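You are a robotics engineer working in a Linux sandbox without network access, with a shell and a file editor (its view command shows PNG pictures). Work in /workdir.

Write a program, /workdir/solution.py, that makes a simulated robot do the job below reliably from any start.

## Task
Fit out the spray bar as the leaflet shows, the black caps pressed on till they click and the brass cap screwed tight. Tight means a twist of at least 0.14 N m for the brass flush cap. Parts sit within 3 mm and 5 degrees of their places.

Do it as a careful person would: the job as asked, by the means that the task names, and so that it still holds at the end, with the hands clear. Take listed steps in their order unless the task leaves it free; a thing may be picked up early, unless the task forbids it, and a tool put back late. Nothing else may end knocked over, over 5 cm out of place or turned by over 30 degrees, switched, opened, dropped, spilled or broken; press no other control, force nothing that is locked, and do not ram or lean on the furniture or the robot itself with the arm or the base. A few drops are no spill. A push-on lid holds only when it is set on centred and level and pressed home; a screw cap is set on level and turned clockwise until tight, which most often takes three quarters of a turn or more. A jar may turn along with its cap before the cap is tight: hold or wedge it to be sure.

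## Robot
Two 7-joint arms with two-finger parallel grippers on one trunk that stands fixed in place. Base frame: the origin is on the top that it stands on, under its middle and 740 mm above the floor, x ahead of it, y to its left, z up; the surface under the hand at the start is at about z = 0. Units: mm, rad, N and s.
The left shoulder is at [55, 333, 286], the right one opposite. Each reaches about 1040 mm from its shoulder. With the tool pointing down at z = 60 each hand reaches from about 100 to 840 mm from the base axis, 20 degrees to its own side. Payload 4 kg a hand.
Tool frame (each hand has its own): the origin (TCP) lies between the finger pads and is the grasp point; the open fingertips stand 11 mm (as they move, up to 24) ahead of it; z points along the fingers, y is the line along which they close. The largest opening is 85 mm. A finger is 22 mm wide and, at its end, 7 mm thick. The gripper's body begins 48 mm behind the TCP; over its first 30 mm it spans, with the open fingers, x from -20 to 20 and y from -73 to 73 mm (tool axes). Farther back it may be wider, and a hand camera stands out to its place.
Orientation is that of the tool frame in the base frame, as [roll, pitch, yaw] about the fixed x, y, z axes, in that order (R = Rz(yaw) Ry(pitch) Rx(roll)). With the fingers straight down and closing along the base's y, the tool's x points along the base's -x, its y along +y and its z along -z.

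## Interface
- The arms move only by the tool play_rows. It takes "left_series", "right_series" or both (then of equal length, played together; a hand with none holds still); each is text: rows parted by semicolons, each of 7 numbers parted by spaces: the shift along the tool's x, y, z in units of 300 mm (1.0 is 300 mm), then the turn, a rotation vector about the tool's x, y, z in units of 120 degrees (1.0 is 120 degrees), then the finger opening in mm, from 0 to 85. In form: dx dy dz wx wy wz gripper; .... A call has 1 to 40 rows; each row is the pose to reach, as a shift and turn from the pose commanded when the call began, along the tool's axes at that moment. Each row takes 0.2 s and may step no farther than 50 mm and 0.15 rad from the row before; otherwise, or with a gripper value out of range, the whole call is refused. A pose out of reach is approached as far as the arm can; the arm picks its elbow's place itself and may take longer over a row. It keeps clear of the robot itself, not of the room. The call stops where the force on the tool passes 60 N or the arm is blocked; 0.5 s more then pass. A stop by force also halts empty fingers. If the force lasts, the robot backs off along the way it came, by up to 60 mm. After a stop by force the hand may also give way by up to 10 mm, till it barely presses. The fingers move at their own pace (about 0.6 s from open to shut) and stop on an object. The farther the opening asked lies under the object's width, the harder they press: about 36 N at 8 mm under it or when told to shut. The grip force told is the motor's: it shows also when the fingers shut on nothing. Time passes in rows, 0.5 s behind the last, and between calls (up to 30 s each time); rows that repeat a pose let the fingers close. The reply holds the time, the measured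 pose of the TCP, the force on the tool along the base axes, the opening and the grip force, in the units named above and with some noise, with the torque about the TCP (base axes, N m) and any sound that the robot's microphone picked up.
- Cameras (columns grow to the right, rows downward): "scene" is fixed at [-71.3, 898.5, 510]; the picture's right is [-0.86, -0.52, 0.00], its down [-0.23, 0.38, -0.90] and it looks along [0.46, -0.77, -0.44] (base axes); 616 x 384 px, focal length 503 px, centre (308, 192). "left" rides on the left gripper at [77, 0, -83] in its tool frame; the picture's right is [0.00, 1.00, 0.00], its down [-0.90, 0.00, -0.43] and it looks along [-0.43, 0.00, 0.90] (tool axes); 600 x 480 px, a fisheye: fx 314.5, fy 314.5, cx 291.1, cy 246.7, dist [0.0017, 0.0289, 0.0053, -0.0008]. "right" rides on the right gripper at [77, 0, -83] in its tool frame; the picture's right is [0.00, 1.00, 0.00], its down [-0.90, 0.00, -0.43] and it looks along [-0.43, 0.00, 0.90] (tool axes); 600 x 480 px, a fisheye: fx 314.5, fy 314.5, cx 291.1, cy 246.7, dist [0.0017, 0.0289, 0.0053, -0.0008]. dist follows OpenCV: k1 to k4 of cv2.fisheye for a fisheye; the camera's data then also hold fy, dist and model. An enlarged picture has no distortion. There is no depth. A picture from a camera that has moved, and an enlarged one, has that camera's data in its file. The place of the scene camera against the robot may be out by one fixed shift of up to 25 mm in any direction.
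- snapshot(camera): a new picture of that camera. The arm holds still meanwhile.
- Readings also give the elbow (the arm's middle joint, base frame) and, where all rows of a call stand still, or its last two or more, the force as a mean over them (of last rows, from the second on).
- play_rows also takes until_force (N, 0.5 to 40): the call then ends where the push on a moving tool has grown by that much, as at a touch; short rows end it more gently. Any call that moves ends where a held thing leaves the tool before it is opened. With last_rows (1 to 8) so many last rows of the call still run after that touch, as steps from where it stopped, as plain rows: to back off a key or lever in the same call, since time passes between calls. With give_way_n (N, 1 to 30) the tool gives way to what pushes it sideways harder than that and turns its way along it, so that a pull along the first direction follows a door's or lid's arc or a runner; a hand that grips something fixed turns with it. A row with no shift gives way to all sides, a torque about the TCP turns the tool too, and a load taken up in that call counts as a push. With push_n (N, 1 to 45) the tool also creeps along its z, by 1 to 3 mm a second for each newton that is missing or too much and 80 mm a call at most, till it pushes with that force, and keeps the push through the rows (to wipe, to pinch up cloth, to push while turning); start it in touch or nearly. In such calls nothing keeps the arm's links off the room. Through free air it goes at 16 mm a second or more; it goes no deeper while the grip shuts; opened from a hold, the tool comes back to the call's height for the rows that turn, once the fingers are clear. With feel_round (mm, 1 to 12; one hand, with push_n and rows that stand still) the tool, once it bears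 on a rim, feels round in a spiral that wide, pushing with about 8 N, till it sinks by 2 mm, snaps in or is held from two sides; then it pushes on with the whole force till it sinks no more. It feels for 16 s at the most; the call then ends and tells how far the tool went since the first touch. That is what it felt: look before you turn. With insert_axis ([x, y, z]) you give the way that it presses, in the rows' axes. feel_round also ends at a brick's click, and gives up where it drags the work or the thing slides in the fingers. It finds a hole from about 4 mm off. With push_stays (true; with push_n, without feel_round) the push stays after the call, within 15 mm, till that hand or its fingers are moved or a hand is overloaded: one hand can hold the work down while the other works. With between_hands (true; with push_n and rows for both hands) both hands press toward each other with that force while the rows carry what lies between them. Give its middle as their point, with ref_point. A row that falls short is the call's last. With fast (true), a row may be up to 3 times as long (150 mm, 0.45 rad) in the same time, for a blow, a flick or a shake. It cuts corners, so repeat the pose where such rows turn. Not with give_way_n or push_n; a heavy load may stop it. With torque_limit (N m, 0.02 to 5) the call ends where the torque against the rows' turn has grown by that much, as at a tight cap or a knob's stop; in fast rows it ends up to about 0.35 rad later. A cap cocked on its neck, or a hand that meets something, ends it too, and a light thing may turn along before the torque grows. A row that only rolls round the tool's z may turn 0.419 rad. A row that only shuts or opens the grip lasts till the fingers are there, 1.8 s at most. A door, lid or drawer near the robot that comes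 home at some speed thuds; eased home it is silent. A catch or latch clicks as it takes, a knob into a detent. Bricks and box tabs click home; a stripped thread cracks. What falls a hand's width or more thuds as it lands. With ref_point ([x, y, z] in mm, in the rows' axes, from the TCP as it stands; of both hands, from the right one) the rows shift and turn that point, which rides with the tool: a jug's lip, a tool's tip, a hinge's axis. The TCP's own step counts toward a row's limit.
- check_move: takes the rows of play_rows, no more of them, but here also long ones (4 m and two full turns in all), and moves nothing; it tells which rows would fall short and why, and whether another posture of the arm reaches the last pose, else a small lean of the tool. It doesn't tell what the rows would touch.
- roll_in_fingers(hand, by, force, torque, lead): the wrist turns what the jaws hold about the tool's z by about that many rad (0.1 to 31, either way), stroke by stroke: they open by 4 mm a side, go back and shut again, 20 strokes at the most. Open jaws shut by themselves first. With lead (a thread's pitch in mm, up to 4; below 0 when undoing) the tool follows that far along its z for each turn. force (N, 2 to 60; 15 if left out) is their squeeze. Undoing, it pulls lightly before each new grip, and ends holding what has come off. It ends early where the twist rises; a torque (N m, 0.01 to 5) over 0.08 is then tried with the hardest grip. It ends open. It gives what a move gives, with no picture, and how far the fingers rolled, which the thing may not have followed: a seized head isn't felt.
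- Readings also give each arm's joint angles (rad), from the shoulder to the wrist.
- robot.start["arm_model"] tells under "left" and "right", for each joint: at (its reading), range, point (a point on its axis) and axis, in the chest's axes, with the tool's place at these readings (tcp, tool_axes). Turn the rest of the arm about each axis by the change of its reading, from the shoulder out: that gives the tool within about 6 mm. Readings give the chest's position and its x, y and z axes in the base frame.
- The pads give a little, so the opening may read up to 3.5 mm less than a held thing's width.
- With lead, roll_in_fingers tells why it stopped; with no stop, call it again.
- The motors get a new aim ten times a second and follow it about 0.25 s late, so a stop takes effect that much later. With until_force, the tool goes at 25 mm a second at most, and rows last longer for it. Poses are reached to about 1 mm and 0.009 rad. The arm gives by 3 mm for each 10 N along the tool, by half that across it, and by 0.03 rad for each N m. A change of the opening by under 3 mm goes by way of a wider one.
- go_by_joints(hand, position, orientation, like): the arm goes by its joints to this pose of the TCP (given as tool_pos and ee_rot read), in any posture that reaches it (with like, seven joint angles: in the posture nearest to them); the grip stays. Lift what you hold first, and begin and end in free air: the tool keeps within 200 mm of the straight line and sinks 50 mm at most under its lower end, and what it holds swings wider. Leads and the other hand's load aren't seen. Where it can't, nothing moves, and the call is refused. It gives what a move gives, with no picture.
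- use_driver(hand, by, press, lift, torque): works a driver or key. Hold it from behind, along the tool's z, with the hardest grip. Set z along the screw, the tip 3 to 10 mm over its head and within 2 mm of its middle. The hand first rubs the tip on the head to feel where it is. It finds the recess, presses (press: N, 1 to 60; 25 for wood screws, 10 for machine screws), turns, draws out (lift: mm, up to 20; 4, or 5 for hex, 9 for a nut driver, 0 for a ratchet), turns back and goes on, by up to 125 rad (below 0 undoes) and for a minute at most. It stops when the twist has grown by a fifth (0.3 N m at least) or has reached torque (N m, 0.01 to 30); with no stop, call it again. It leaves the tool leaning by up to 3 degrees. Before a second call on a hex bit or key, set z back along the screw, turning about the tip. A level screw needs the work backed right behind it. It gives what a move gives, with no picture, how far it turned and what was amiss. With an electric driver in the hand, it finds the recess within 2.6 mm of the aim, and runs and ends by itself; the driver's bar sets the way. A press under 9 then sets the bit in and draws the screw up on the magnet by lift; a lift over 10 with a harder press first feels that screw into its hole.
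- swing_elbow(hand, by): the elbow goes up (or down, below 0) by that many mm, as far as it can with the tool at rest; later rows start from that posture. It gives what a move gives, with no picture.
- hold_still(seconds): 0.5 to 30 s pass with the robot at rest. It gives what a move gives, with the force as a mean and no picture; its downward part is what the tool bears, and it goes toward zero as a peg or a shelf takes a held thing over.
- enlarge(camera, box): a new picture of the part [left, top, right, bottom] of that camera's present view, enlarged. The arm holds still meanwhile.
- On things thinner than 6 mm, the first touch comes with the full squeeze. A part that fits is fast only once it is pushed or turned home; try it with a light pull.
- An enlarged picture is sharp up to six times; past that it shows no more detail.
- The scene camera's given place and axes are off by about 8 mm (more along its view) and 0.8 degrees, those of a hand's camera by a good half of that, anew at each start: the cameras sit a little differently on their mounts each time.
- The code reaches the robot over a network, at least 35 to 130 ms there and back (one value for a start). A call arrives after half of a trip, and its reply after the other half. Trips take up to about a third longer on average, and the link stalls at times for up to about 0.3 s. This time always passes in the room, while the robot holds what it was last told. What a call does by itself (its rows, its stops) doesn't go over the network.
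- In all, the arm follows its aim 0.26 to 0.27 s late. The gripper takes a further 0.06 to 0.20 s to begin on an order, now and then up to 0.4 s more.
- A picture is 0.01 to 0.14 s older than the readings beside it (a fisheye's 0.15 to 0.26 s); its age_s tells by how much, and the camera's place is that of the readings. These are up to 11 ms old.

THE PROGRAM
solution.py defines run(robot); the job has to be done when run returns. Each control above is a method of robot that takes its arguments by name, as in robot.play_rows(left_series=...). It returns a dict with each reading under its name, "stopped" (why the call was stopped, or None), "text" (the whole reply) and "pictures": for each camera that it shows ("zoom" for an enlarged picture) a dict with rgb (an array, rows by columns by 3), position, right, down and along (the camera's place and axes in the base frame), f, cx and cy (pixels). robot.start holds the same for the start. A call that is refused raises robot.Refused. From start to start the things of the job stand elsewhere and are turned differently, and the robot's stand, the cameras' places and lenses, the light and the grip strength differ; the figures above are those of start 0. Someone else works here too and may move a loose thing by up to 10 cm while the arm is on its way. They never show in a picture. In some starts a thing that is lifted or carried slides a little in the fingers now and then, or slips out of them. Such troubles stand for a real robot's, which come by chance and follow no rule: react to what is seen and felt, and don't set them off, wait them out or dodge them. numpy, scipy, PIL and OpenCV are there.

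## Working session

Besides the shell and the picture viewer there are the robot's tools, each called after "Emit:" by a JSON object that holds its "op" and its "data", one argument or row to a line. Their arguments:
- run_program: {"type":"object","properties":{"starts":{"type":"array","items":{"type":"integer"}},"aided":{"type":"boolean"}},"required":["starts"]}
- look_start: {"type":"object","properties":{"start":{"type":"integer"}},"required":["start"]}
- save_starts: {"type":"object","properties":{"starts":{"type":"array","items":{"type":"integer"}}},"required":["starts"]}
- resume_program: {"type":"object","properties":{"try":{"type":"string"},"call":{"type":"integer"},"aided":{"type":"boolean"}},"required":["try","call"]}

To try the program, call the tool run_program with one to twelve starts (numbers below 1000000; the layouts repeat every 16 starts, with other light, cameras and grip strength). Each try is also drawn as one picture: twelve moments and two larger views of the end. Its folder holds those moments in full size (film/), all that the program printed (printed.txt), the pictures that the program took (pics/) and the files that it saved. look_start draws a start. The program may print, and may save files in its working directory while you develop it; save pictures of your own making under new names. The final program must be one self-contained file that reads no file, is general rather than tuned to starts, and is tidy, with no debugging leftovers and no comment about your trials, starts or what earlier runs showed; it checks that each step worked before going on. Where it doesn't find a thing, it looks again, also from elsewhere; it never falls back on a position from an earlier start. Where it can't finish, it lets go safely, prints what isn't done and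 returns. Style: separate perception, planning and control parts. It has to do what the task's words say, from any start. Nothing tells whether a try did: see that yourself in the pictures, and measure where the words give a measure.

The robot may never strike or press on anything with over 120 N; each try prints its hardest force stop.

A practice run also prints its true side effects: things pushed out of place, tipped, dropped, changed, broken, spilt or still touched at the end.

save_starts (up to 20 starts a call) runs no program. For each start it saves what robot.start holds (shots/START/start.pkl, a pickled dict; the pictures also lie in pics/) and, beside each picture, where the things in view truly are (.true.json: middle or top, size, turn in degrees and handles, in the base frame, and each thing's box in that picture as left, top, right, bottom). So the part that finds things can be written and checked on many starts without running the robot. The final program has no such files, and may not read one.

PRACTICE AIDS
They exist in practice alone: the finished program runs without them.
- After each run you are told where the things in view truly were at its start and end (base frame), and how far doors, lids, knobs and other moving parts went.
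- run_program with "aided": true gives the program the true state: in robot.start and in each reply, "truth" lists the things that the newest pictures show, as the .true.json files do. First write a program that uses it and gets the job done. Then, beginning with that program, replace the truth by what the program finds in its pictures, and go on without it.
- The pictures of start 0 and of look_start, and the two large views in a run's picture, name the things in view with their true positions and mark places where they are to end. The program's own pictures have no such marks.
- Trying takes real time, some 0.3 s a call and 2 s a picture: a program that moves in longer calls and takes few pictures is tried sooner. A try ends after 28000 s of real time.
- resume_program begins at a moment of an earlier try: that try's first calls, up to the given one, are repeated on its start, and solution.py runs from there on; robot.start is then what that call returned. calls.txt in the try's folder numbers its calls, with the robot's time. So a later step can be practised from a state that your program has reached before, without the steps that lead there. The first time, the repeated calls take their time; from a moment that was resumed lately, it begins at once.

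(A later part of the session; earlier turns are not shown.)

```bash
cd /workdir && sed -n 420,800p src/2_perception.py
```

```text
# ---- Fitting a part's shape to close pictures ----

Fit = namedtuple("Fit", "part quality")
Edges = namedtuple("Edges", "local pixels across on_outline")
PLAIN_FIT = 0.5


def part_edges(view, part, count):
    """Points on a part's outline and rims that the view can see, with their normals."""
    shape = part.shape
    hulls = []
    for piece in shape.pieces:
        pixels = view.project(part.place(piece))
        order = cv2.convexHull(pixels.astype(np.float32), returnPoints=False)[:, 0]
        sides = np.roll(pixels[order], -1, 0) - pixels[order]
        hulls.append((piece[order], pixels[order], np.linalg.norm(sides, axis=1), unit(sides[:, ::-1] * [1, -1])))
    spacing = max(hull[2].sum() for hull in hulls) / count
    local, across, on_outline = [], [], []
    for index, (points, _, lengths, normals) in enumerate(hulls):
        ends = np.r_[0, np.cumsum(lengths)]
        along = np.arange(spacing / 2, ends[-1], spacing)
        k = np.searchsorted(ends, along) - 1
        share = ((along - ends[k]) / lengths[k])[:, None]
        marks = points[k] * (1 - share) + np.roll(points, -1, 0)[k] * share
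        pixels = view.project(part.place(marks))
        free = np.ones(len(marks), bool)
        for _, vertices, _, outward in hulls[:index] + hulls[index + 1:]:
            free &= (pixels @ outward.T - (vertices * outward).sum(1)).max(1) > 0
        local.append(marks[free])
        across.append(normals[k][free])
        on_outline.append(np.full(free.sum(), index >= len(hulls) - len(shape.coloured)))

    eye = (view.place - part.foot) @ frame_along(part.axis)
    for radius, height in shape.rims:
        marks = lathe([(radius, height)], max(12, int(0.6 * count * radius / shape.radius)))
        pixels = view.project(part.place(marks))
        path = marks[:, None] + unit(eye - marks)[:, None] * np.arange(0.8, 36, 0.8)[:, None]
        inner = np.min([(pixels @ outward.T - (vertices * outward).sum(1)).max(1)
                        for _, vertices, _, outward in hulls], axis=0) < -0.7 * view.scale(part.middle)
        free = inner & ~shape.contains(path).any(1)
        local.append(marks[free])
        across.append(unit((np.roll(pixels, 1, 0) - np.roll(pixels, -1, 0))[:, ::-1] * [1, -1])[free])
        on_outline.append(np.zeros(free.sum(), bool))

    local, across, on_outline = np.vstack(local), np.vstack(across), np.concatenate(on_outline)
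    points = part.place(local)
    pixels = view.project(points)
    between_pads = np.abs(view.in_tool(points)[:, 1]) < view.opening / 2 - 1
    near_tool = np.linalg.norm(view.in_tool(part.middle)[:2]) < 40 and view.in_tool(part.middle)[2] < 45
    seen = view.within(pixels, 4) & ((sample(view.fingers, pixels) == 0) | (between_pads & near_tool))
    return Edges(local[seen], pixels[seen], across[seen], on_outline[seen])


def seek_edges(view, kind, edges, reach):
    """For each edge point, how many pixels out along its normal the picture's edge lies, and its strength."""
    pad = 4
    steps = np.arange(-np.ceil(2 * reach) - pad, np.ceil(2 * reach) + pad + 1) / 2
    line = edges.pixels[:, None] + steps[:, None] * edges.across[:, None]
    line = np.clip(line, 0, view.size - 1)
    tone, looks = sample(view.tone, line), sample(view.looks(kind), line)
    contrast = np.linalg.norm(tone[:, pad + 2:-pad + 2] - tone[:, pad - 2:-pad - 2], axis=2)
    fading = np.clip(looks[:, :-2 * pad] - looks[:, 2 * pad:], 0, 1) * edges.on_outline[:, None]
    steps = steps[pad:-pad]
    score = np.sqrt(contrast) * (0.4 + fading) * (1 - 0.25 * (steps / steps[-1]) ** 2)
    row, best = np.arange(len(score)), score[:, 1:-1].argmax(1) + 1
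    before, peak, after = (score[row, best + i] for i in (-1, 0, 1))
    fraction = np.clip(0.5 * (before - after) / np.minimum(before - 2 * peak + after, -1e-6), -1, 1)
    strength = ramp(contrast[row, best], 0.03, 0.15) * (peak >= np.maximum(before, after))
    return steps[best] + fraction / 2, strength


def nudged(part, change):
    """The part shifted by change[:3] and tilted about its middle by change[3:]."""
    axis = unit(frame_along(part.axis) @ np.r_[change[3:], 1])
    return Part(part.kind, part.middle + change[:3] - axis * part.shape.length / 2, axis)


def refine(views, part, prior, reaches=(2.5, 1.6, 1.0, 0.7, 0.6)):
    """Draws a part's edges on to those of the pictures. prior(part) gives what is known
    beforehand, as deviations in units of their spread."""
    for reach in reaches:
        marks = []
        for view in views:
            edges, scale = part_edges(view, part, 70), view.scale(part.middle)
            if len(edges.local):
                offsets, strength = seek_edges(view, part.kind, edges, max(reach * scale, 1.5))
                noise = np.hypot(0.5, 2.0 / scale) * max(1, reach)
                marks.append((view, edges, edges.pixels + offsets[:, None] * edges.across, strength, scale, noise))
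        if not marks:
            return part
        start, basis = part, frame_along(part.axis)

        def misfits(change):
            moved = nudged(start, change)
            spin = np.cross(start.axis, moved.axis)
            axes = turn(spin) @ basis
            return [((v.project(e.local @ axes.T + moved.foot) - target) * e.across).sum(1) / scale
                    for v, e, target, _, scale, _ in marks], prior(moved)

        change = np.zeros(5)
        flat = lambda pair: np.concatenate(pair[0] + [pair[1]])
        base = misfits(change)
        slopes = np.column_stack([(flat(misfits(d)) - flat(base)) / d.sum() for d in np.diag([0.1] * 3 + [0.005] * 2)])
        noise = np.concatenate([np.full(len(m[3]), m[5]) for m in marks])
        strength = np.concatenate([m[3] for m in marks])
        for _ in range(4):
            errors = (flat(base) + slopes @ change)[:len(noise)]
            weights = np.r_[np.sqrt(strength / (1 + (errors / (0.4 * noise)) ** 2)) / noise, np.ones(len(base[1]))]
            change = -np.linalg.lstsq(slopes * weights[:, None], flat(base) * weights, rcond=None)[0]
        part = nudged(start, change)
    return part


def fit_quality(view, part):
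    """From 0 to 1: how well the part's edges and its colour agree with the picture."""
    edges, scale = part_edges(view, part, 70), view.scale(part.middle)
    if len(edges.local) < 20:
        return 0.0
    offsets, strength = seek_edges(view, part.kind, edges, max(1.0 * scale, 2.5))
    on_edge = np.mean(strength * ramp(np.abs(offsets), max(0.7 * scale, 1.6), max(0.3 * scale, 0.8)))
    body = view.cover([part.place(piece) for piece in part.shape.coloured]) & (view.fingers == 0)
    coloured = view.looks(part.kind)[body].mean() if body.any() else 0.0
    return float(on_edge * ramp(coloured, 0.15, 0.6))


def slide_on_to_colour(view, part, reach):
    """The pixel shift that lays the part best on its colour, and how well it lies there."""
    scale = view.scale(part.middle)
    half = 2 * int(part.shape.length + reach)
    grid = np.dstack(np.meshgrid(*[np.arange(-half, half + 1)] * 2))
    centre = view.project(part.middle)
    picture = sample((view.looks(part.kind) - 0.5) * (view.fingers == 0), centre + grid * scale / 2)
    size = 4 * int(part.shape.length) + 1
    body = np.zeros((size, size), np.uint8)
    for piece in part.shape.coloured:
        pixels = (view.project(part.place(piece)) - centre) * 2 / scale + size // 2
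        cv2.fillConvexPoly(body, cv2.convexHull(pixels.round().astype(np.int32)), 1)
    pattern = (1.6 * body - 0.6 * cv2.dilate(body, disc(5))).astype(np.float32)
    scores = cv2.matchTemplate(picture.astype(np.float32), pattern, cv2.TM_CCORR)
    _, best, _, at = cv2.minMaxLoc(scores)
    return (np.array(at) - (len(scores) - 1) / 2) * scale / 2, 2 * best / np.abs(pattern).sum()


def resting_prior(start, height_spread, tilt_spread):
    """A part keeps the height and the slope of the resting pose that it started from."""
    def prior(part):
        if abs(start.axis[2]) > 0.9:
            tilt = (part.axis - start.axis)[:2]
        else:
            tilt = (part.axis - start.axis)[2:] / 3
        return np.r_[(part.middle - start.middle) / [30, 30, height_spread], tilt / tilt_spread]
    return prior


def fit_resting_part(view, kind, spot, floor=0.0, reach=14):
    """The best fits, best first, of a part that rests near the spot at about the floor's height."""
    starts = []
    for part in resting_poses(kind, spot, np.arange(16) * np.pi / 8):
        part = part.moved(np.eye(3), UP * floor)
        shift, score = slide_on_to_colour(view, part, reach)
        moved = view.on_plane(view.project(part.middle) + shift, part.middle[2]) - part.middle
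        starts.append((score, part.moved(np.eye(3), moved)))
    best = max(score for score, _ in starts)
    chosen = starts[:2] + sorted(starts[2:], key=lambda s: -s[0])[:6]
    fits = []
    for score, start in chosen:
        if score > best - 0.25:
            part = refine([view], start, resting_prior(start, 3.0, 0.01))
            fits.append(Fit(part, fit_quality(view, part)))
    return sorted(fits, key=lambda fit: -fit.quality)


def fit_held_part(view, expected):
    """The fit of a part between the pads, which may have slid or swung from where it is expected."""
    tool = view.tool_rotation

    def prior(part):
        shift, tilt = (part.middle - expected.middle) @ tool, (part.axis - expected.axis) @ tool
        return np.r_[shift[[0, 2]] / 2.5, view.in_tool(part.middle)[1] / 0.5, tilt[1] / 0.01, tilt[[0, 2]] / 0.1]

    starts = []
    for swing in np.radians([0, -8, 8, -17, 17, -28, 28, -40, 40]):
        axis = turn(tool[:, 1] * swing) @ expected.axis
        part = Part(expected.kind, expected.middle - axis * expected.shape.length / 2, axis)
        shift, score = slide_on_to_colour(view, part, 10)
        ray = view.rays(view.project(part.middle) + shift)
        across = ray * ((part.middle - view.place) @ ray) + view.place - part.middle
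        starts.append((score, part.moved(np.eye(3), tool[:, [0, 2]] @ (across @ tool)[[0, 2]])))
    fits = []
    for start in [expected] + [part for _, part in sorted(starts, key=lambda s: -s[0])[:3]]:
        part = refine([view], start, prior, (1.5, 1.2, 1.0, 0.7, 0.6, 0.5))
        fits.append(Fit(part, fit_quality(view, part)))
    best = max(fits, key=lambda fit: fit.quality)
    return fits[0] if fits[0].quality > best.quality - 0.03 else best


def two_view_fit(views, part, floors):
    """The part as all the views place it; it is set on a floor if it plainly rests there."""
    def loose(other):
        return np.r_[(other.middle - part.middle) / 10, (other.axis - part.axis) / 0.15]

    free = refine(views, part, loose) if len(views) > 1 else part
    if min(fit_quality(view, free) for view in views) < PLAIN_FIT - 0.15:
        free = part
    bearing = np.arctan2(free.axis[1], free.axis[0])
    for floor in floors:
        for rest in resting_poses(part.kind, free.middle, [bearing]):
            rest = rest.moved(np.eye(3), UP * floor)
            if abs(rest.middle[2] - free.middle[2]) < 3 and rest.axis @ free.axis > np.cos(0.12):
                return refine(views[-1:], rest, resting_prior(rest, 0.03, 0.001), (2.0, 1.0, 0.6))
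    return free


def locate(views, kinds, spot, floors):
    """The fit of the part near the spot: found in the last view, made exact with all of them."""
    fits = [fit for kind in kinds for floor in floors for fit in fit_resting_part(views[-1], kind, spot, floor)]
    best = max(fits, key=lambda fit: fit.quality)
    return Fit(two_view_fit(views, best.part, floors), best.quality)


def follow_held_part(view, expected):
    """Where the part between the pads now is, or None if it can't be made out.

    The picture tells its distance poorly, so that is kept unless the part has plainly slid.
    """
    fit = fit_held_part(view, expected)
    if fit.quality < PLAIN_FIT - 0.1:
        return None
    ray = unit(expected.middle - view.place)
    shift = fit.part.middle - expected.middle
    across = shift - ray * (shift @ ray)
    if np.linalg.norm(across) < 1.0 and abs(shift @ ray) < 3 and fit.part.axis @ expected.axis > np.cos(0.07):
        return expected.moved(np.eye(3), across)
    return fit.part


def fit_on_port(view, expected):
    """The fit of a part that should stand on a port: its place is known better than its height."""
    def prior(part):
        return np.r_[(part.foot - expected.foot) / [0.15, 0.15, 4.0], part.axis[:2] / 0.02]

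    parts = [refine([view], expected.moved(np.eye(3), UP * lift), prior) for lift in (0, 4, 9)]
    return max((Fit(part, fit_quality(view, part)) for part in parts), key=lambda fit: fit.quality)


# ---- What is known about the table ----

def lookalikes(kind):
    """The kinds that a wide picture may mistake for each other."""
    golden = ("yellow tip", "brass cap")
    return golden if kind in golden else (kind,)


def apart(a, b):
    return np.linalg.norm((a.middle - b.middle)[:2])


class Scene:
    """The bar, the things around it, the loose parts and the parts that have been fitted."""

    def __init__(self):
        self.bar, self.leaflet, self.racks = None, None, []
        self.loose = {}
        self.false_alarms = []
        self.fitted = [[] for _ in range(6)]

    def furniture(self):
        solids = [rack_solid(*pose) for pose in self.racks] + ROBOT_SOLIDS
        if self.leaflet is not None:
            solids.append(leaflet_solid(*self.leaflet))
        return solids

    def solids(self, but_part=None, but_port=None):
        solids = self.furniture() + [part.solid for part in self.loose if part is not but_part]
        if self.leaflet is not None:
            solids.append(wall_solid(*self.leaflet))
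        if self.bar is not None:
            solids += [self.bar.body, self.bar.inlet] + self.bar.feet
            for k in range(6):
                if k != but_port:
                    solids += [self.bar.ports[k]] + [part.solid for part in self.fitted[k]]
        return solids

    def floors(self, spot):
        """The heights of the surfaces on which a part near the spot may rest."""
        tops = [(rack_solid(*pose), RACK_SIZE[2]) for pose in self.racks]
        tops += [(solid, solid.high[2]) for solid in [self.bar.body] + self.bar.feet]
        return [0.0] + [z for solid, z in tops if solid.distance(np.array([[*spot[:2], 3.0]]))[0] < 3]

    def survey(self, views, hands):
        """Finds the leaflet, the racks and the parts anew."""
        leaflet = find_leaflet(views)
        self.leaflet = self.leaflet if leaflet is None else leaflet
        self.racks = []
        self.racks = find_racks(views, self.furniture() + [self.bar.body])
        self.false_alarms = []
        for view, other_hand in zip(views, hands):
            self.update_parts(view, other_hand)

    def furniture_has_moved(self, view, other_hand):
        hidden_by = other_hand + [solid.vertices for solid in ROBOT_SOLIDS]
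        surfaces = [corners(np.linspace(-108, 108, 10), (-10, 10), (RACK_SIZE[2],)) @ about_z(a).T + [x, y, 0]
                    for x, y, a in self.racks]
        if self.leaflet is not None:
            x, y, a = self.leaflet
            surfaces.append(corners(np.linspace(-195, 195, 14), (12,), (20,)) @ about_z(a).T + [x, y, 0])
        return any(has_moved(view, surface, hidden_by) for surface in surfaces)

    def usable_pixels(self, view, other_hand):
        """For each kind, the pixels in which nothing known could be mistaken for it."""
        hiding = ROBOT_SOLIDS + [part.solid for stack in self.fitted for part in stack]
        if self.leaflet is not None:
            hiding = hiding + [leaflet_solid(*self.leaflet)]
        usable = dict.fromkeys(SHAPES, view.open_pixels(other_hand + [solid.vertices for solid in hiding], 4))
        for kinds, solids in ((lookalikes("brass cap"), self.bar.ports + [self.bar.inlet]), (["black cap"], self.bar.feet)):
            for kind in kinds:
                usable[kind] = usable[kind] & ~view.cover([solid.vertices for solid in solids], 3)
        return usable

    def update_parts(self, view, other_hand):
        """Merges what a wide picture shows into the loose parts, each kept with its likely error."""
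        def error(part):
            ray = part.middle - view.place
            return 0.01 * np.linalg.norm(ray) / unit(ray)[2] ** 2

        usable = self.usable_pixels(view, other_hand)
        blocked = view.cover([self.bar.body.vertices] + [rack_solid(*pose).vertices for pose in self.racks])
        spotted = [part for part in spot_parts(view, usable)
                   if not any(apart(part, alarm) < 15 and alarm.kind == part.kind for alarm in self.false_alarms)]
        for known, known_error in list(self.loose.items()):
            twins = [part for part in spotted if part.kind in lookalikes(known.kind)
                     and apart(part, known) < 14 + error(known) + known_error]
            if twins:
                twin = min(twins, key=lambda part: apart(part, known))
                spotted.remove(twin)
                if error(twin) < 1.2 * known_error or apart(twin, known) > 4 + 2 * error(twin):
                    self.replace(known, twin, error(twin))
            elif error(known) < 8:
                pixels = view.project(known.solid.vertices)
                if sample((usable[known.kind] & ~blocked).astype(np.float32), pixels).min() > 0.99:
                    del self.loose[known]
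        self.loose.update({part: error(part) for part in spotted})

    def replace(self, old, new, error):
        self.loose.pop(old, None)
        self.loose[new] = error

    def dismiss(self, part):
        self.loose.pop(part, None)
        self.false_alarms.append(part)
```

```bash
cd /workdir && cat src/3_planning.py
```

```text
# ======================================================================================
# Planning: reach, clear ways, holds on a part and poses to look from
# ======================================================================================

UPPER_ARM, FOREARM, WRIST = 421.0, 314.0, 309.5
POINTING_DOWN = np.diag([-1.0, 1.0, -1.0])
ROW_SHIFT, ROW_TURN = 45.0, 0.13
MOST_LEAN = np.radians(62)


class Pose:
    """A pose of the tool. With no lean it points down; a positive lean lifts the camera's side."""

    def __init__(self, position, yaw, lean=0.0, roll=0.0):
        self.position, self.angles = np.array(position, float), np.array([yaw, lean, roll], float)
        self.yaw, self.lean = yaw, lean
        self.rotation = Rotation.from_euler("ZYX", self.angles).as_matrix() @ POINTING_DOWN
        self.wrist = self.position - self.rotation[:, 2] * WRIST

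    @classmethod
    def of(cls, position, rotation):
        return cls(position, *Rotation.from_matrix(rotation @ POINTING_DOWN).as_euler("ZYX"))

    @classmethod
    def putting(cls, tool_point, point, yaw, lean=0.0):
        """The pose that brings a point of the tool frame to a point of the room."""
        return cls(point - cls(point, yaw, lean).rotation @ tool_point, yaw, lean)

    def shifted(self, shift):
        return Pose(self.position + shift, *self.angles)

    def raised(self, by):
        return self.shifted(UP * by)

    def at_height(self, z):
        return self.raised(z - self.position[2])

    def angle_to(self, other):
        return Rotation.from_matrix(self.rotation.T @ other.rotation).magnitude()

    def to_room(self, part):
        return part.moved(self.rotation, self.position)

    def to_tool(self, part):
        return part.moved(self.rotation.T, -self.position @ self.rotation)


def cheapest(options, surcharge):
    """Yields the options (cost, thing) by cost plus surcharge, working out few of the surcharges."""
    ready = []
    for order, (cost, thing) in enumerate(sorted(options, key=lambda option: option[0])):
        while ready and ready[0][0] <= cost:
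            yield heapq.heappop(ready)[2]
        extra = surcharge(thing)
        if np.isfinite(extra):
            heapq.heappush(ready, (cost + extra, order, thing))
    while ready:
        yield heapq.heappop(ready)[2]


# ---- Reach ----

Posture = namedtuple("Posture", "span bearing bend twist")


def posture(hand, pose):
    """The arm with its elbow up: its span and bearing from shoulder to wrist, the wrist's bend,
    and the hand's twist, which is 0 at the stop of the last joint."""
    reach = pose.wrist - SHOULDERS[hand]
    span, bearing = np.linalg.norm(reach), np.arctan2(reach[1], reach[0])
    inner = np.arccos(np.clip((span ** 2 + FOREARM ** 2 - UPPER_ARM ** 2) / (2 * span * FOREARM), -1, 1))
    slope = np.arcsin(reach[2] / span) - inner
    forearm, across = level(bearing) * np.cos(slope) + UP * np.sin(slope), level(bearing + np.pi / 2)
    x, y, z = pose.rotation.T
    hinge = np.cross(forearm, z)
    hinge = hinge * np.sign(hinge @ across) + 0.3 * across
    return Posture(span, bearing, np.arccos(np.clip(forearm @ z, -1, 1)), np.arctan2(-hinge @ x, hinge @ y))


def slack(hand, pose):
    """How far the pose is from the arm's limits: below 0 is out of reach, 1 is at ease."""
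    span, bearing, bend, twist = posture(hand, pose)
    return min((span - 246) / 40, (725 - span) / 50, (2.0 - bend) / 0.3, (abs(twist) - 0.15) / 0.5,
               (2.5 - abs(bearing)) / 0.6, 1.0)


def strain(hand, *poses):
    """The cost of working at these poses."""
    least = min(slack(hand, pose) for pose in poses)
    if least < 0.12:
        return np.inf
    straight_wrist = max(0.0, 0.25 - min(posture(hand, pose).bend for pose in poses))
    crossing_over = max(0.0, -SIDE[hand] * poses[0].wrist[1] - 150) / 200
    return 0.8 * (1 - least) ** 2 + straight_wrist + crossing_over


def wound_yaw(hand, pose):
    """The pose's yaw, with the whole turns that keep the last joint within its range."""
    _, bearing, _, twist = posture(hand, pose)
    near = bearing + SIDE[hand] * (SIDE[hand] * twist % (2 * np.pi))
    return near + wrap(pose.yaw - near)


def turning(hand, start, goal):
    return abs(wound_yaw(hand, goal) - wound_yaw(hand, start))


def hand_for(point, busy):
    """The hand on the point's side; near the middle, the one that is busy already."""
    return busy if abs(point[1]) < 130 else "left" if point[1] > 0 else "right"


# ---- Clearance ----

def skin(block, spacing):
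    """Points on the faces of a block given by its corners."""
    points = []
    for a, b, c in block[ConvexHull(block).simplices]:
        count = int(max(np.linalg.norm(b - a), np.linalg.norm(c - a), np.linalg.norm(c - b)) / spacing) + 1
        shares = [(i, j) for i in range(count + 1) for j in range(count + 1 - i)]
        points.append(a + np.array(shares) / count @ [b - a, c - a])
    points = np.vstack([block] + points)
    return points[np.unique(np.round(points / (0.6 * spacing)), axis=0, return_index=True)[1]]


@lru_cache(maxsize=None)
def hand_skin(opening):
    return np.vstack([skin(block, 8) for block in finger_blocks(opening)] + [skin(block, 22) for block in HAND_BLOCKS])


def tool_skin(opening, held=None):
    points = hand_skin(round(opening))
    return points if held is None else np.vstack([points, held.solid.vertices])


def clearance(pose, points, solids, enough=15.0):
    """The gap between points of the tool frame and the solids; -1 if they reach the table."""
    points = points @ pose.rotation.T + pose.position
    if points[:, 2].min() < 0.3:
        return -1.0
    gap, low, high = enough, points.min(0) - enough, points.max(0) + enough
    for solid in solids:
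        if (solid.low < high).all() and (solid.high > low).all():
            near = points[points[:, 2] < solid.high[2] + enough]
            near = near[((near > solid.low - enough) & (near < solid.high + enough)).all(1)]
            if len(near):
                gap = min(gap, solid.distance(near).min())
    return gap


def crowding(gap, least=0.5):
    """The cost of passing things by this gap."""
    return np.inf if gap < least else 1.2 * max(0.0, 1 - (gap - least) / 9) ** 2


# ---- Ways ----

def in_rows(curve, shift=ROW_SHIFT):
    """Poses along a curve, a function of 0..1, spaced closely enough to be played as rows."""
    coarse = [curve(s) for s in np.linspace(0, 1, 9)]
    steps = [max(np.linalg.norm(b.position - a.position) / shift, a.angle_to(b) / ROW_TURN)
             for a, b in zip(coarse, coarse[1:])]
    count = max(1, int(np.ceil(8 * max(steps))))
    return [curve(i / count) for i in range(1, count + 1)]


def line(start, goal, shift=ROW_SHIFT, whole_turn=None):
    """The straight way, turning the short way unless the yaw's whole change is given."""
    change = wrap(goal.angles - start.angles)
    if whole_turn is not None:
        change[0] = whole_turn
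    return in_rows(lambda s: Pose(start.position + s * (goal.position - start.position),
                                  *(start.angles + s * change)), shift)


def rolled(start, angle, step):
    """The start, and poses that roll the tool about its own axis from there."""
    angles = np.linspace(0, angle, int(np.ceil(abs(angle) / step)) + 1)
    return [Pose.of(start.position, start.rotation @ about_z(a)) for a in angles]


def beeline(hand, start, goal):
    return line(start, goal, whole_turn=wound_yaw(hand, goal) - wound_yaw(hand, start))


def arc(hand, start, goal):
    """The way on which the wrist swings round the shoulder."""
    def polar(pose):
        x, y, _ = pose.wrist - SHOULDERS[hand]
        return np.r_[np.hypot(x, y), np.arctan2(y, x), pose.position[2], wound_yaw(hand, pose), pose.angles[1:]]

    first, last = polar(start), polar(goal)

    def curve(s):
        radius, bearing, z, *angles = first + s * (last - first)
        wrist = SHOULDERS[hand] + radius * level(bearing)
        return Pose(wrist + Pose(wrist, *angles).rotation[:, 2] * WRIST, *angles).at_height(z)

    return in_rows(curve)


def ways(hand, start, goal, points, solids):
    """Yields clear ways within reach, the low and straight ones first."""
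    gap = min(clearance(start, points, solids), clearance(goal, points, solids), 13.0) - 1.0
    ease = min(slack(hand, start), slack(hand, goal), 0.1) - 0.02
    top = max(start.position[2], goal.position[2])
    for height in (None, top, top + 25, top + 60, top + 110, top + 170, max(top + 10, 360.0)):
        first, last = (start, goal) if height is None else (start.at_height(height), goal.at_height(height))
        for route in (beeline, arc):
            way = route(hand, first, last)
            if first.position[2] > start.position[2] + 1:
                way = line(start, first, 35) + way
            if last.position[2] > goal.position[2] + 1:
                way = way + [last] + line(last, goal, 35)
            if all(slack(hand, pose) > ease for pose in way) and \
                    all(clearance(pose, points, solids) > gap for pose in with_halves([start] + way)):
                yield way


def with_halves(way):
    for a, b in zip(way, way[1:]):
        yield Pose((a.position + b.position) / 2, *(a.angles + wrap(b.angles - a.angles) / 2))
        yield b


# ---- Holding a part and putting it down ----

Grasp = namedtuple("Grasp", "hand pose held width opening")
Placing = namedtuple("Placing", "pose port")
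OVER_GRASP, OVER_ENTRY = 35.0, 10.0


def swing(held):
    """The lean of the tool at which a held part stands upright."""
    return np.arctan2(held.axis[0], -held.axis[2])


def centred(held):
    """A part in the tool frame as the shut pads leave it: midway between them."""
    return Part(held.kind, held.foot * [1, 0, 1], held.axis * [1, 0, 1])


def lay_pads(part, lean, axis, band, aside):
    """How the pads best lie on a band of the part, whose axis is given in the tool frame:
    the cost and the part in that frame, or None."""
    radius, low, high = band
    tip = fingertip(2 * radius)
    middles = corners(np.arange(-12, 12.1, 0.5), (0,), tip + np.arange(-20, 6.1, 0.5))
    feet = middles - axis * (low + high) / 2

    def on_pads(heights, offsets, inset):
        marks = feet[:, None] + (axis * heights[:, None] + np.cross([0, 1, 0], axis) * offsets[:, None])
        return (np.abs(marks[..., 0]) <= PAD_HALF_WIDTH - inset) & (marks[..., 2] <= tip - inset)

    heights = np.linspace(low, high, 19)
    contact = on_pads(heights, 0 * heights, 2.0).mean(1) * (high - low)
    pad_corners = corners((-PAD_HALF_WIDTH, PAD_HALF_WIDTH), (0,), (tip,))[None] - feet[:, None]
    overhang = np.maximum(low - (pad_corners @ axis).min(1), 0)
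    over_floor = part.foot[2] - part.lowest() + (pad_corners @ Pose(UP, 0, lean).rotation[2]).min(1)
    allowed = (contact >= min(4.0, 0.8 * (high - low))) & (over_floor > 1.8)
    for wide, height in part.shape.profile[part.shape.profile[:, 0] > radius + 1]:
        offsets = np.linspace(-1, 1, 9) * np.sqrt(wide ** 2 - radius ** 2)
        allowed &= ~on_pads(np.full(9, height), offsets, -1.5).any(1)
    if not allowed.any():
        return None
    cost = 0.04 * (13 - contact) + 0.06 * overhang + 0.03 * np.abs(middles[:, 0] - aside) + 0.04 * abs(aside)
    best = np.where(allowed, cost, np.inf).argmin()
    return cost[best], Part(part.kind, feet[best], axis)


def stands_straight(part):
    return abs(part.axis[2]) > np.cos(0.03)


def holds(part, yaw, direct):
    """Yields (cost, lean, the part in the tool frame, its width) for grips with this heading."""
    for lean in np.radians(np.arange(-40, 61, 10)):
        axis = unit(part.axis @ Pose(UP, yaw, lean).rotation * [1, 0, 1])
        leans = np.abs([lean, np.arctan2(axis[0], -axis[2])])
        if direct and leans[1] > MOST_LEAN:
            continue
        for band in part.shape.bands + ([] if direct else part.shape.spare_bands):
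            for aside in (0, -5, 5):
                laid = lay_pads(part, lean, axis, band, aside)
                if laid is not None:
                    yield laid[0] + 0.3 * leans.sum() + 0.6 * leans @ leans, lean, laid[1], 2 * band[0]


def grasps(part, poses_now, busy, solids, direct):
    """Yields ways for either hand to grip the part, the best first. Direct ones let it be stood upright."""
    if stands_straight(part):
        headings = [np.radians(np.arange(0, 360, 15)) + poses_now[busy].yaw]
    else:
        headings = [[np.arctan2(part.axis[1], part.axis[0]) + half] for half in (0, np.pi)]
    options = []
    for yaws in headings:
        for cost, lean, held, width in holds(part, yaws[0], direct):
            for yaw in yaws:
                pose = Pose.putting(held.middle, part.middle, yaw, lean)
                options += [(cost + tight + 0.4 * (hand != busy), Grasp(hand, pose, held, width, width + room))
                            for room, tight in ((14, 0), (7, 0.3)) for hand in SIDE]

    def surcharge(grasp):
        poses = [grasp.pose, grasp.pose.raised(OVER_GRASP), grasp.pose.raised(80)]
        cost = strain(grasp.hand, *poses)
        if np.isfinite(cost):
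            gap = min(clearance(pose, tool_skin(grasp.opening), solids) for pose in poses)
            cost += crowding(min(gap, clearance(grasp.pose, tool_skin(grasp.width), solids)))
            cost += 0.05 * turning(grasp.hand, poses_now[grasp.hand], grasp.pose)
        return cost

    return cheapest(options, surcharge)


def grasp_on(grasp, part):
    """The grasp's pose, moved on to the part as it has now been located."""
    yaw = grasp.pose.yaw
    if not stands_straight(part):
        yaw += wrap(2 * (np.arctan2(part.axis[1], part.axis[0]) - yaw)) / 2
    return Pose.putting(grasp.held.middle, part.middle, yaw, grasp.pose.lean)


def over_entry(pose, held):
    """The pose from which the held part is lowered on to its seat."""
    seat = SEATS[held.shape]
    return pose.raised(seat.entry - seat.rest + OVER_ENTRY)


def placings(hand, held, width, now, scene, bar, ports, but_part=None):
    """Yields ways to set a held part on one of the ports, best with the fingers either side of the bar."""
    lean, options = swing(held), []
    for port in ports if abs(lean) < MOST_LEAN + 0.1 else ():
        for angle in np.radians(np.arange(0, 360, 15)):
            pose = Pose.putting(held.foot, bar.port(port, SEATS[held.shape].rest), bar.bearing + angle, lean)
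            cost = 0.5 * abs(np.sin(angle)) + 0.04 * turning(hand, now, pose)
            options.append((cost + 0.001 * np.linalg.norm(pose.position - now.position), Placing(pose, port)))

    def surcharge(placing):
        poses = [placing.pose, over_entry(placing.pose, held), placing.pose.raised(70)]
        cost = strain(hand, *poses)
        if np.isfinite(cost):
            solids = scene.solids(but_part, placing.port)
            cost += crowding(min(clearance(pose, tool_skin(width + 9), solids) for pose in poses), 1.5)
        return cost

    return cheapest(options, surcharge)


def layings(hand, held, width, now, scene, but_part=None):
    """Yields ways to put a held part down in a free place: upright if it can be, else on its side
    with its top towards the arm, from where it is easily stood up."""
    solids = scene.solids(but_part)
    spots = corners(np.arange(180, 481, 30), SIDE[hand] * np.arange(-100, 461, 30), (10,))
    spots = spots[np.linalg.norm((spots - SHOULDERS[hand])[:, :2], axis=1) > 330]
    room = np.minimum(np.min([solid.distance(spots) for solid in solids], axis=0), 100)
    spots = sorted(zip(0.02 * (100 - room) + 0.001 * np.linalg.norm(spots - now.position, axis=1), map(tuple, spots)))
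    slope, height = held.shape.lying
    ways_to_rest = [(0.0, held.shape.length / 2, 0.0)] + [(s * (np.pi / 2 - slope), height, 2.0) for s in (-1, 1)]
    options = []
    for spot_cost, spot in spots[:24:3]:
        for tilt, z, rest_cost in ways_to_rest:
            lean = wrap(swing(held) + tilt)
            for yaw in np.radians(np.arange(0, 360, 30)) if abs(lean) < MOST_LEAN else ():
                pose = Pose.putting(held.middle, np.r_[spot[:2], z], yaw, lean)
                under = -(tool_skin(width) @ pose.rotation[2] + pose.position[2]).min() + 1
                pose = pose.raised(max(under, 0))
                if under < 8:
                    away = pose.to_room(held).axis @ unit((spot - SHOULDERS[hand]) * [1, 1, 0])
                    cost = spot_cost + rest_cost + away + 0.1 * max(under, 0) + 0.05 * turning(hand, now, pose)
                    options.append((cost, Placing(pose, None)))

    def surcharge(placing):
        gap = clearance(placing.pose, tool_skin(width + 12), solids)
        return strain(hand, placing.pose, placing.pose.raised(60)) + crowding(gap, 5)

    return cheapest(options, surcharge)


STROKE = 1.7


def screwing_poses(hand, scene, bar):
    """Yields poses from which a clockwise stroke on the flush cap stays clear of its neighbour."""
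    options = []
    for across in (bar.bearing, bar.bearing + np.pi):
        for off in np.radians([0, -8, 8]):
            z = SEATS[FLUSH_CAP].home + FLUSH_CAP.bands[0][1] + fingertip(2 * FLUSH_CAP.radius)
            options.append((abs(off), Pose(bar.port(FLUSH_PORT, z), across + off + STROKE / 2)))
    solids = scene.solids(but_port=FLUSH_PORT)

    def surcharge(start):
        stroke = [Pose(start.position, start.yaw - angle) for angle in np.linspace(0, STROKE, 10)]
        if turning(hand, stroke[0], stroke[-1]) > np.pi:
            return np.inf
        gap = min(clearance(pose, tool_skin(2 * FLUSH_CAP.radius + 8), solids) for pose in stroke)
        return strain(hand, *stroke) + crowding(gap, 1.0)

    return cheapest(options, surcharge)


# ---- Poses to look from ----

def home(hand):
    return Pose([370, 450 * SIDE[hand], 380], SIDE[hand] * np.pi / 2)


def survey_poses(hand, round_):
    """High poses whose wide pictures cover this hand's half of the table; each round has others."""
    x, shift, turned = [(400, 0, 0.0), (330, 110, 0.5), (500, 50, -0.4)][round_ % 3]
    side = SIDE[hand]
    return [Pose([x, side * (y + shift), 340], side * (np.pi / 2 + turned)) for y in (500, 260, 20)]


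def viewpoints(hand, point, now, solids, height, over, yaws=None):
    """Yields poses from which the camera sees the point. It lies `height` ahead of the TCP and
    `over` towards the camera's side."""
    options = []
    for yaw in now.yaw + np.radians(np.arange(0, 360, 20)) if yaws is None else yaws:
        for lean in np.radians([0, -12, 12, -24, 24, -36, 36]):
            for share in (1.0, 0.5, 0.0):
                pose = Pose.putting(np.array([over * share, 0, height]), point, yaw, lean)
                cost = 1.5 * abs(lean) + 0.5 * (1 - share) + 0.08 * turning(hand, now, pose)
                options.append((cost, pose))

    def surcharge(pose):
        cost = strain(hand, pose)
        return cost + crowding(clearance(pose, tool_skin(85), solids), 5) if np.isfinite(cost) else cost

    return cheapest(options, surcharge)


def calibration_sights(bar):
    """What a hand looks at to calibrate its camera: (point, height, over, yaws), far and near,
    from across the bar and from both its ends."""
    spread = np.radians([0, -20, 20])
    across = np.r_[bar.bearing + np.pi / 2 + spread, bar.bearing - np.pi / 2 + spread]
    return [(bar.port(2.5), 190, 60, across), (bar.port(2), 45, 10, bar.bearing + spread),
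            (bar.port(2), 90, 50, across), (bar.port(2), 45, 10, bar.bearing + np.pi + spread)]
```

```bash
cd /workdir && sed -n 1,300p src/4_control.py
```

```text
# ======================================================================================
# Control: the arms and the job
# ======================================================================================

class Trouble(Exception):
    """An attempt went wrong in a way that a fresh look may mend."""


class GiveUp(Exception):
    """The job can't be taken further."""


SIDEWAYS_STIFFNESS = 6.7
WIDE_OPEN = 85.0
ELBOW_UP = [0, 0.3, 0, 1.5, 0, 1.3, 1.57]


class Arm:
    """One arm with its gripper and camera. `held` is the part in its fingers, in the tool frame."""

    def __init__(self, robot, hand, readings):
        self.robot, self.hand, self.readings = robot, hand, readings
        self.camera = Camera(robot.start["pictures"][hand])
        self.bar = None
        self.grip, self.held, self.held_width = WIDE_OPEN, None, 0.0
        self.offset = np.zeros(3)

    def read(self, name):
        return np.array(self.readings[f"{self.hand}_{name}"], float)

    @property
    def pose(self):
        """The tool's pose, in the same terms as the pictures of its camera."""
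        return Pose.of(self.read("tool_pos") + self.offset, Rotation.from_euler("xyz", self.read("ee_rot")).as_matrix())

    @property
    def width(self):
        return float(self.read("grip_width"))

    def has_hold(self):
        return self.held is not None and abs(self.width - self.held_width) < 3.6

    def outline(self):
        pose = self.pose
        return [block @ pose.rotation.T + pose.position for block in finger_blocks(self.width) + HAND_BLOCKS]

    def series(self, poses):
        start, rows = self.pose, []
        for pose in poses:
            shift = (pose.position - start.position) @ start.rotation / 300
            spin = Rotation.from_matrix(start.rotation.T @ pose.rotation).as_rotvec() / np.radians(120)
            rows.append(" ".join(f"{value:.6f}" for value in (*shift, *spin, self.grip)))
        return {f"{self.hand}_series": "; ".join(rows)}

    def play(self, poses, **options):
        """Plays the poses as rows and returns the last reply."""
        while True:
            start = self.pose
            count = next((i for i, pose in enumerate(poses[:40]) if start.angle_to(pose) > 2.9), 40)
            try:
                reply = self.robot.play_rows(**self.series(poses[:count]), **options)
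            except self.robot.Refused as refusal:
                raise Trouble(f"a move was refused: {refusal}") from refusal
            self.readings.update(reply)
            poses = poses[count:]
            if self.held is not None and not self.has_hold():
                raise Trouble(f"the {self.held.kind} slipped out of the fingers")
            if reply["stopped"] or not poses:
                return reply

    def move(self, way, **options):
        """Follows the way to its end, or raises Trouble."""
        reply = self.play(way + way[-1:], **options)
        pose = self.pose
        if np.linalg.norm(pose.position - way[-1].position) > 3.5 or pose.angle_to(way[-1]) > 0.04:
            raise Trouble(f"the {self.hand} hand did not get there: {reply['stopped'] or 'out of reach'}")

    def rise(self, by):
        self.move(line(self.pose, self.pose.raised(by), 25))

        self.grip = min(opening, WIDE_OPEN)
        self.play([self.pose])

    def let_go(self, opening):
        self.held = None
        self.set_grip(opening)

    def reaches(self, poses):
        """Whether the robot finds that it can pass through the poses."""
        every = -(-len(poses) // 40)
        try:
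            return "fall short" not in self.robot.check_move(**self.series(poses[::-every][::-1]))["text"]
        except self.robot.Refused:
            return False

    def is_contorted(self):
        joints = self.read("joint angles")
        return abs(joints[2]) > 1.3 or abs(joints[4]) > 1.9 or joints[1] < -1.0

    def go_by_joints(self, pose):
        angles = Rotation.from_matrix(pose.rotation).as_euler("xyz")
        self.readings.update(self.robot.go_by_joints(
            hand=self.hand, position=pose.position.tolist(), orientation=angles.tolist(), like=ELBOW_UP))

    def _view(self, picture):
        view = View(picture, self.camera, self.width)
        self.offset = view.tool_position - self.read("tool_pos")
        return view

    def look_around(self):
        picture = self.robot.snapshot(camera=self.hand)["pictures"][self.hand]
        if len(self.camera.table_tints) < 4:
            self.camera.learn_table(picture["rgb"])
        return self._view(picture)

    def look_at(self, point, radius):
        """An enlarged picture of the space within the radius of the point."""
        pose = self.pose
        sight = self.camera.sight(pose.position, pose.rotation)
        half = np.clip(radius * sight.scale(point), 50, 200)
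        centre = np.clip(sight.project(point), half, self.camera.size - half)
        box = [int(value) for value in (*(centre - half), *(centre + half))]
        return self._view(self.robot.enlarge(camera=self.hand, box=box)["pictures"]["zoom"])


Task = namedtuple("Task", "arm grasp placing")


class Job:
    """Works through the leaflet, checking each step before the next."""

    SPARE_ATTEMPTS = 12

    def __init__(self, robot):
        self.robot, readings = robot, dict(robot.start)
        self.arms = {hand: Arm(robot, hand, readings) for hand in SIDE}
        self.scene = Scene()
        self.active = None
        self.surveys = 0
        self.setbacks = []
        self.twist = 0.0

    def run(self):
        self.get_ready()
        self.persist(self.survey)
        for arm in sorted(self.arms.values(), key=lambda arm: arm is not self.active):
            self.persist(self.calibrate, arm)
        for step in STEPS:
            self.do_step(step)
        self.persist(self.tighten)
        self.persist(self.inspect)

    def persist(self, action, *arguments, attempts=4):
        for _ in range(attempts):
            try:
                return action(*arguments)
            except Trouble as trouble:
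                self.recover(trouble)
        raise GiveUp(f"{action.__name__} failed {attempts} times")

    def unfinished(self):
        missing = [f"{kind} on port {port + 1}" for step in STEPS for port, kind in self.open_ports(step).items()]
        return missing + ([] if self.twist >= TIGHT_TWIST else ["tightening the brass cap"])

    # ---- Getting about ----

    def other(self, arm):
        return self.arms["left" if arm.hand == "right" else "right"]

    def get_ready(self):
        """Lifts both hands over everything and brings them home with the elbows up."""
        for arm in self.arms.values():
            if arm.pose.position[2] < 360:
                arm.play(line(arm.pose, arm.pose.at_height(home(arm.hand).position[2])))
        waiting = list(self.arms.values())
        for _ in range(4):
            if waiting:
                try:
                    waiting[0].go_by_joints(home(waiting[0].hand))
                    waiting.pop(0)
                except self.robot.Refused:
                    waiting.reverse()

    def use(self, arm):
        """Sends the other arm home, so that only one is over the table."""
        if self.active is not None and self.active is not arm:
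            self.park(self.active)
        self.active = arm
        return arm

    def park(self, arm):
        self.travel(arm, home(arm.hand))
        if arm.is_contorted():
            try:
                arm.go_by_joints(home(arm.hand))
            except self.robot.Refused:
                pass

    def find_way(self, arm, goal, beyond=(), start=None, held=None):
        """A clear way to the goal that the robot confirms along with the poses beyond it, or None."""
        start, held = start or arm.pose, held or arm.held
        points = tool_skin(arm.held_width if held is not None else max(arm.width, arm.grip), held)
        for _, way in zip(range(4), ways(arm.hand, start, goal, points, self.scene.solids())):
            if arm.reaches(way + list(beyond)):
                return way
        return None

    def travel(self, arm, goal):
        way = self.find_way(arm, goal)
        if way is None:
            raise Trouble(f"no clear way for the {arm.hand} hand")
        arm.move(way)

    def travel_to_any(self, arm, goals, most=6):
        for _, goal in zip(range(most), goals):
            way = self.find_way(arm, goal)
            if way is not None:
                arm.move(way)
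                return True
        return False

    def recover(self, trouble):
        """Frees the hand after a failed attempt and looks at what is under it."""
        print(f"Trying again: {trouble}")
        arm = self.active
        if arm is None:
            return
        try:
            if arm.has_hold():
                self.put_down(arm)
            arm.let_go(max(arm.width + 6, 30))
            if arm.pose.position[2] < 230:
                arm.play(line(arm.pose, arm.pose.at_height(230), 25))
            if arm.is_contorted():
                self.park(arm)
            if self.scene.bar is not None:
                self.scene.update_parts(arm.look_around(), self.other(arm).outline())
        except Trouble as further:
            print(f"While recovering: {further}")

    # ---- Looking ----

    def survey(self):
        """Looks over the whole table with both hands."""
        views, hands = [], []
        round_, self.surveys = self.surveys, self.surveys + 1
        for arm in sorted(self.arms.values(), key=lambda arm: arm is not self.active):
            self.use(arm).grip = WIDE_OPEN
            for pose in survey_poses(arm.hand, round_):
                if self.travel_to_any(arm, [pose, pose.shifted([50, 0, 0])]):
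                    views.append(arm.look_around())
                    hands.append(self.other(arm).outline())
        if self.scene.bar is None:
            self.scene.bar = find_bar(views) if views else None
        if self.scene.bar is None or not views:
            raise Trouble("the bar was not seen")
        self.scene.survey(views, hands)

    def calibrate(self, arm):
        """Finds how the arm's camera sits and where the ports are for this arm."""
        self.use(arm).grip = WIDE_OPEN
        views, bar = [], self.scene.bar
        for point, height, over, yaws in calibration_sights(bar):
            if self.travel_to_any(arm, viewpoints(arm.hand, point, arm.pose, self.scene.solids(), height, over, yaws)):
                views.append(arm.look_at(point, 155 if height > 100 else 110))
        if len(views) < 3:
            raise Trouble("too few views of the bar")
        bar = self.other(arm).bar or orient_bar(views[0], bar)
        mount, bar, misfit = calibrate(views, bar, range(FLUSH_PORT))
        if misfit > 0.8:
            raise Trouble("the views of the bar disagree")
        arm.camera.mount, arm.bar, self.scene.bar = mount, bar, bar

    def examine(self, part, arm):
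        """Goes over the part and locates it closely. Returns it with the picture."""
        scene = self.scene
        for arm in (arm, self.other(arm)):
            self.use(arm).grip = 50.0
            if self.travel_to_any(arm, viewpoints(arm.hand, part.middle, arm.pose, scene.solids(), 140, 70)):
                break
        else:
            raise Trouble(f"no view of a {part.kind}")
        wide, other_hand = arm.look_around(), self.other(arm).outline()
        if scene.furniture_has_moved(wide, other_hand):
            self.survey()
            return None, None
        scene.update_parts(wide, other_hand)
        near = [p for p in scene.loose if p.kind in lookalikes(part.kind) and apart(p, part) < 40]
        if not near:
            raise Trouble(f"a {part.kind} is no longer where it was")
        part = min(near, key=lambda p: apart(p, part))
        view = arm.look_at(part.middle, 40)
        fit = locate([view], lookalikes(part.kind), part.middle, scene.floors(part.middle))
        if fit.quality < PLAIN_FIT - 0.15:
            scene.dismiss(part)
            raise Trouble(f"what looked like a {part.kind} is none")
        scene.replace(part, fit.part, 1.0)
```

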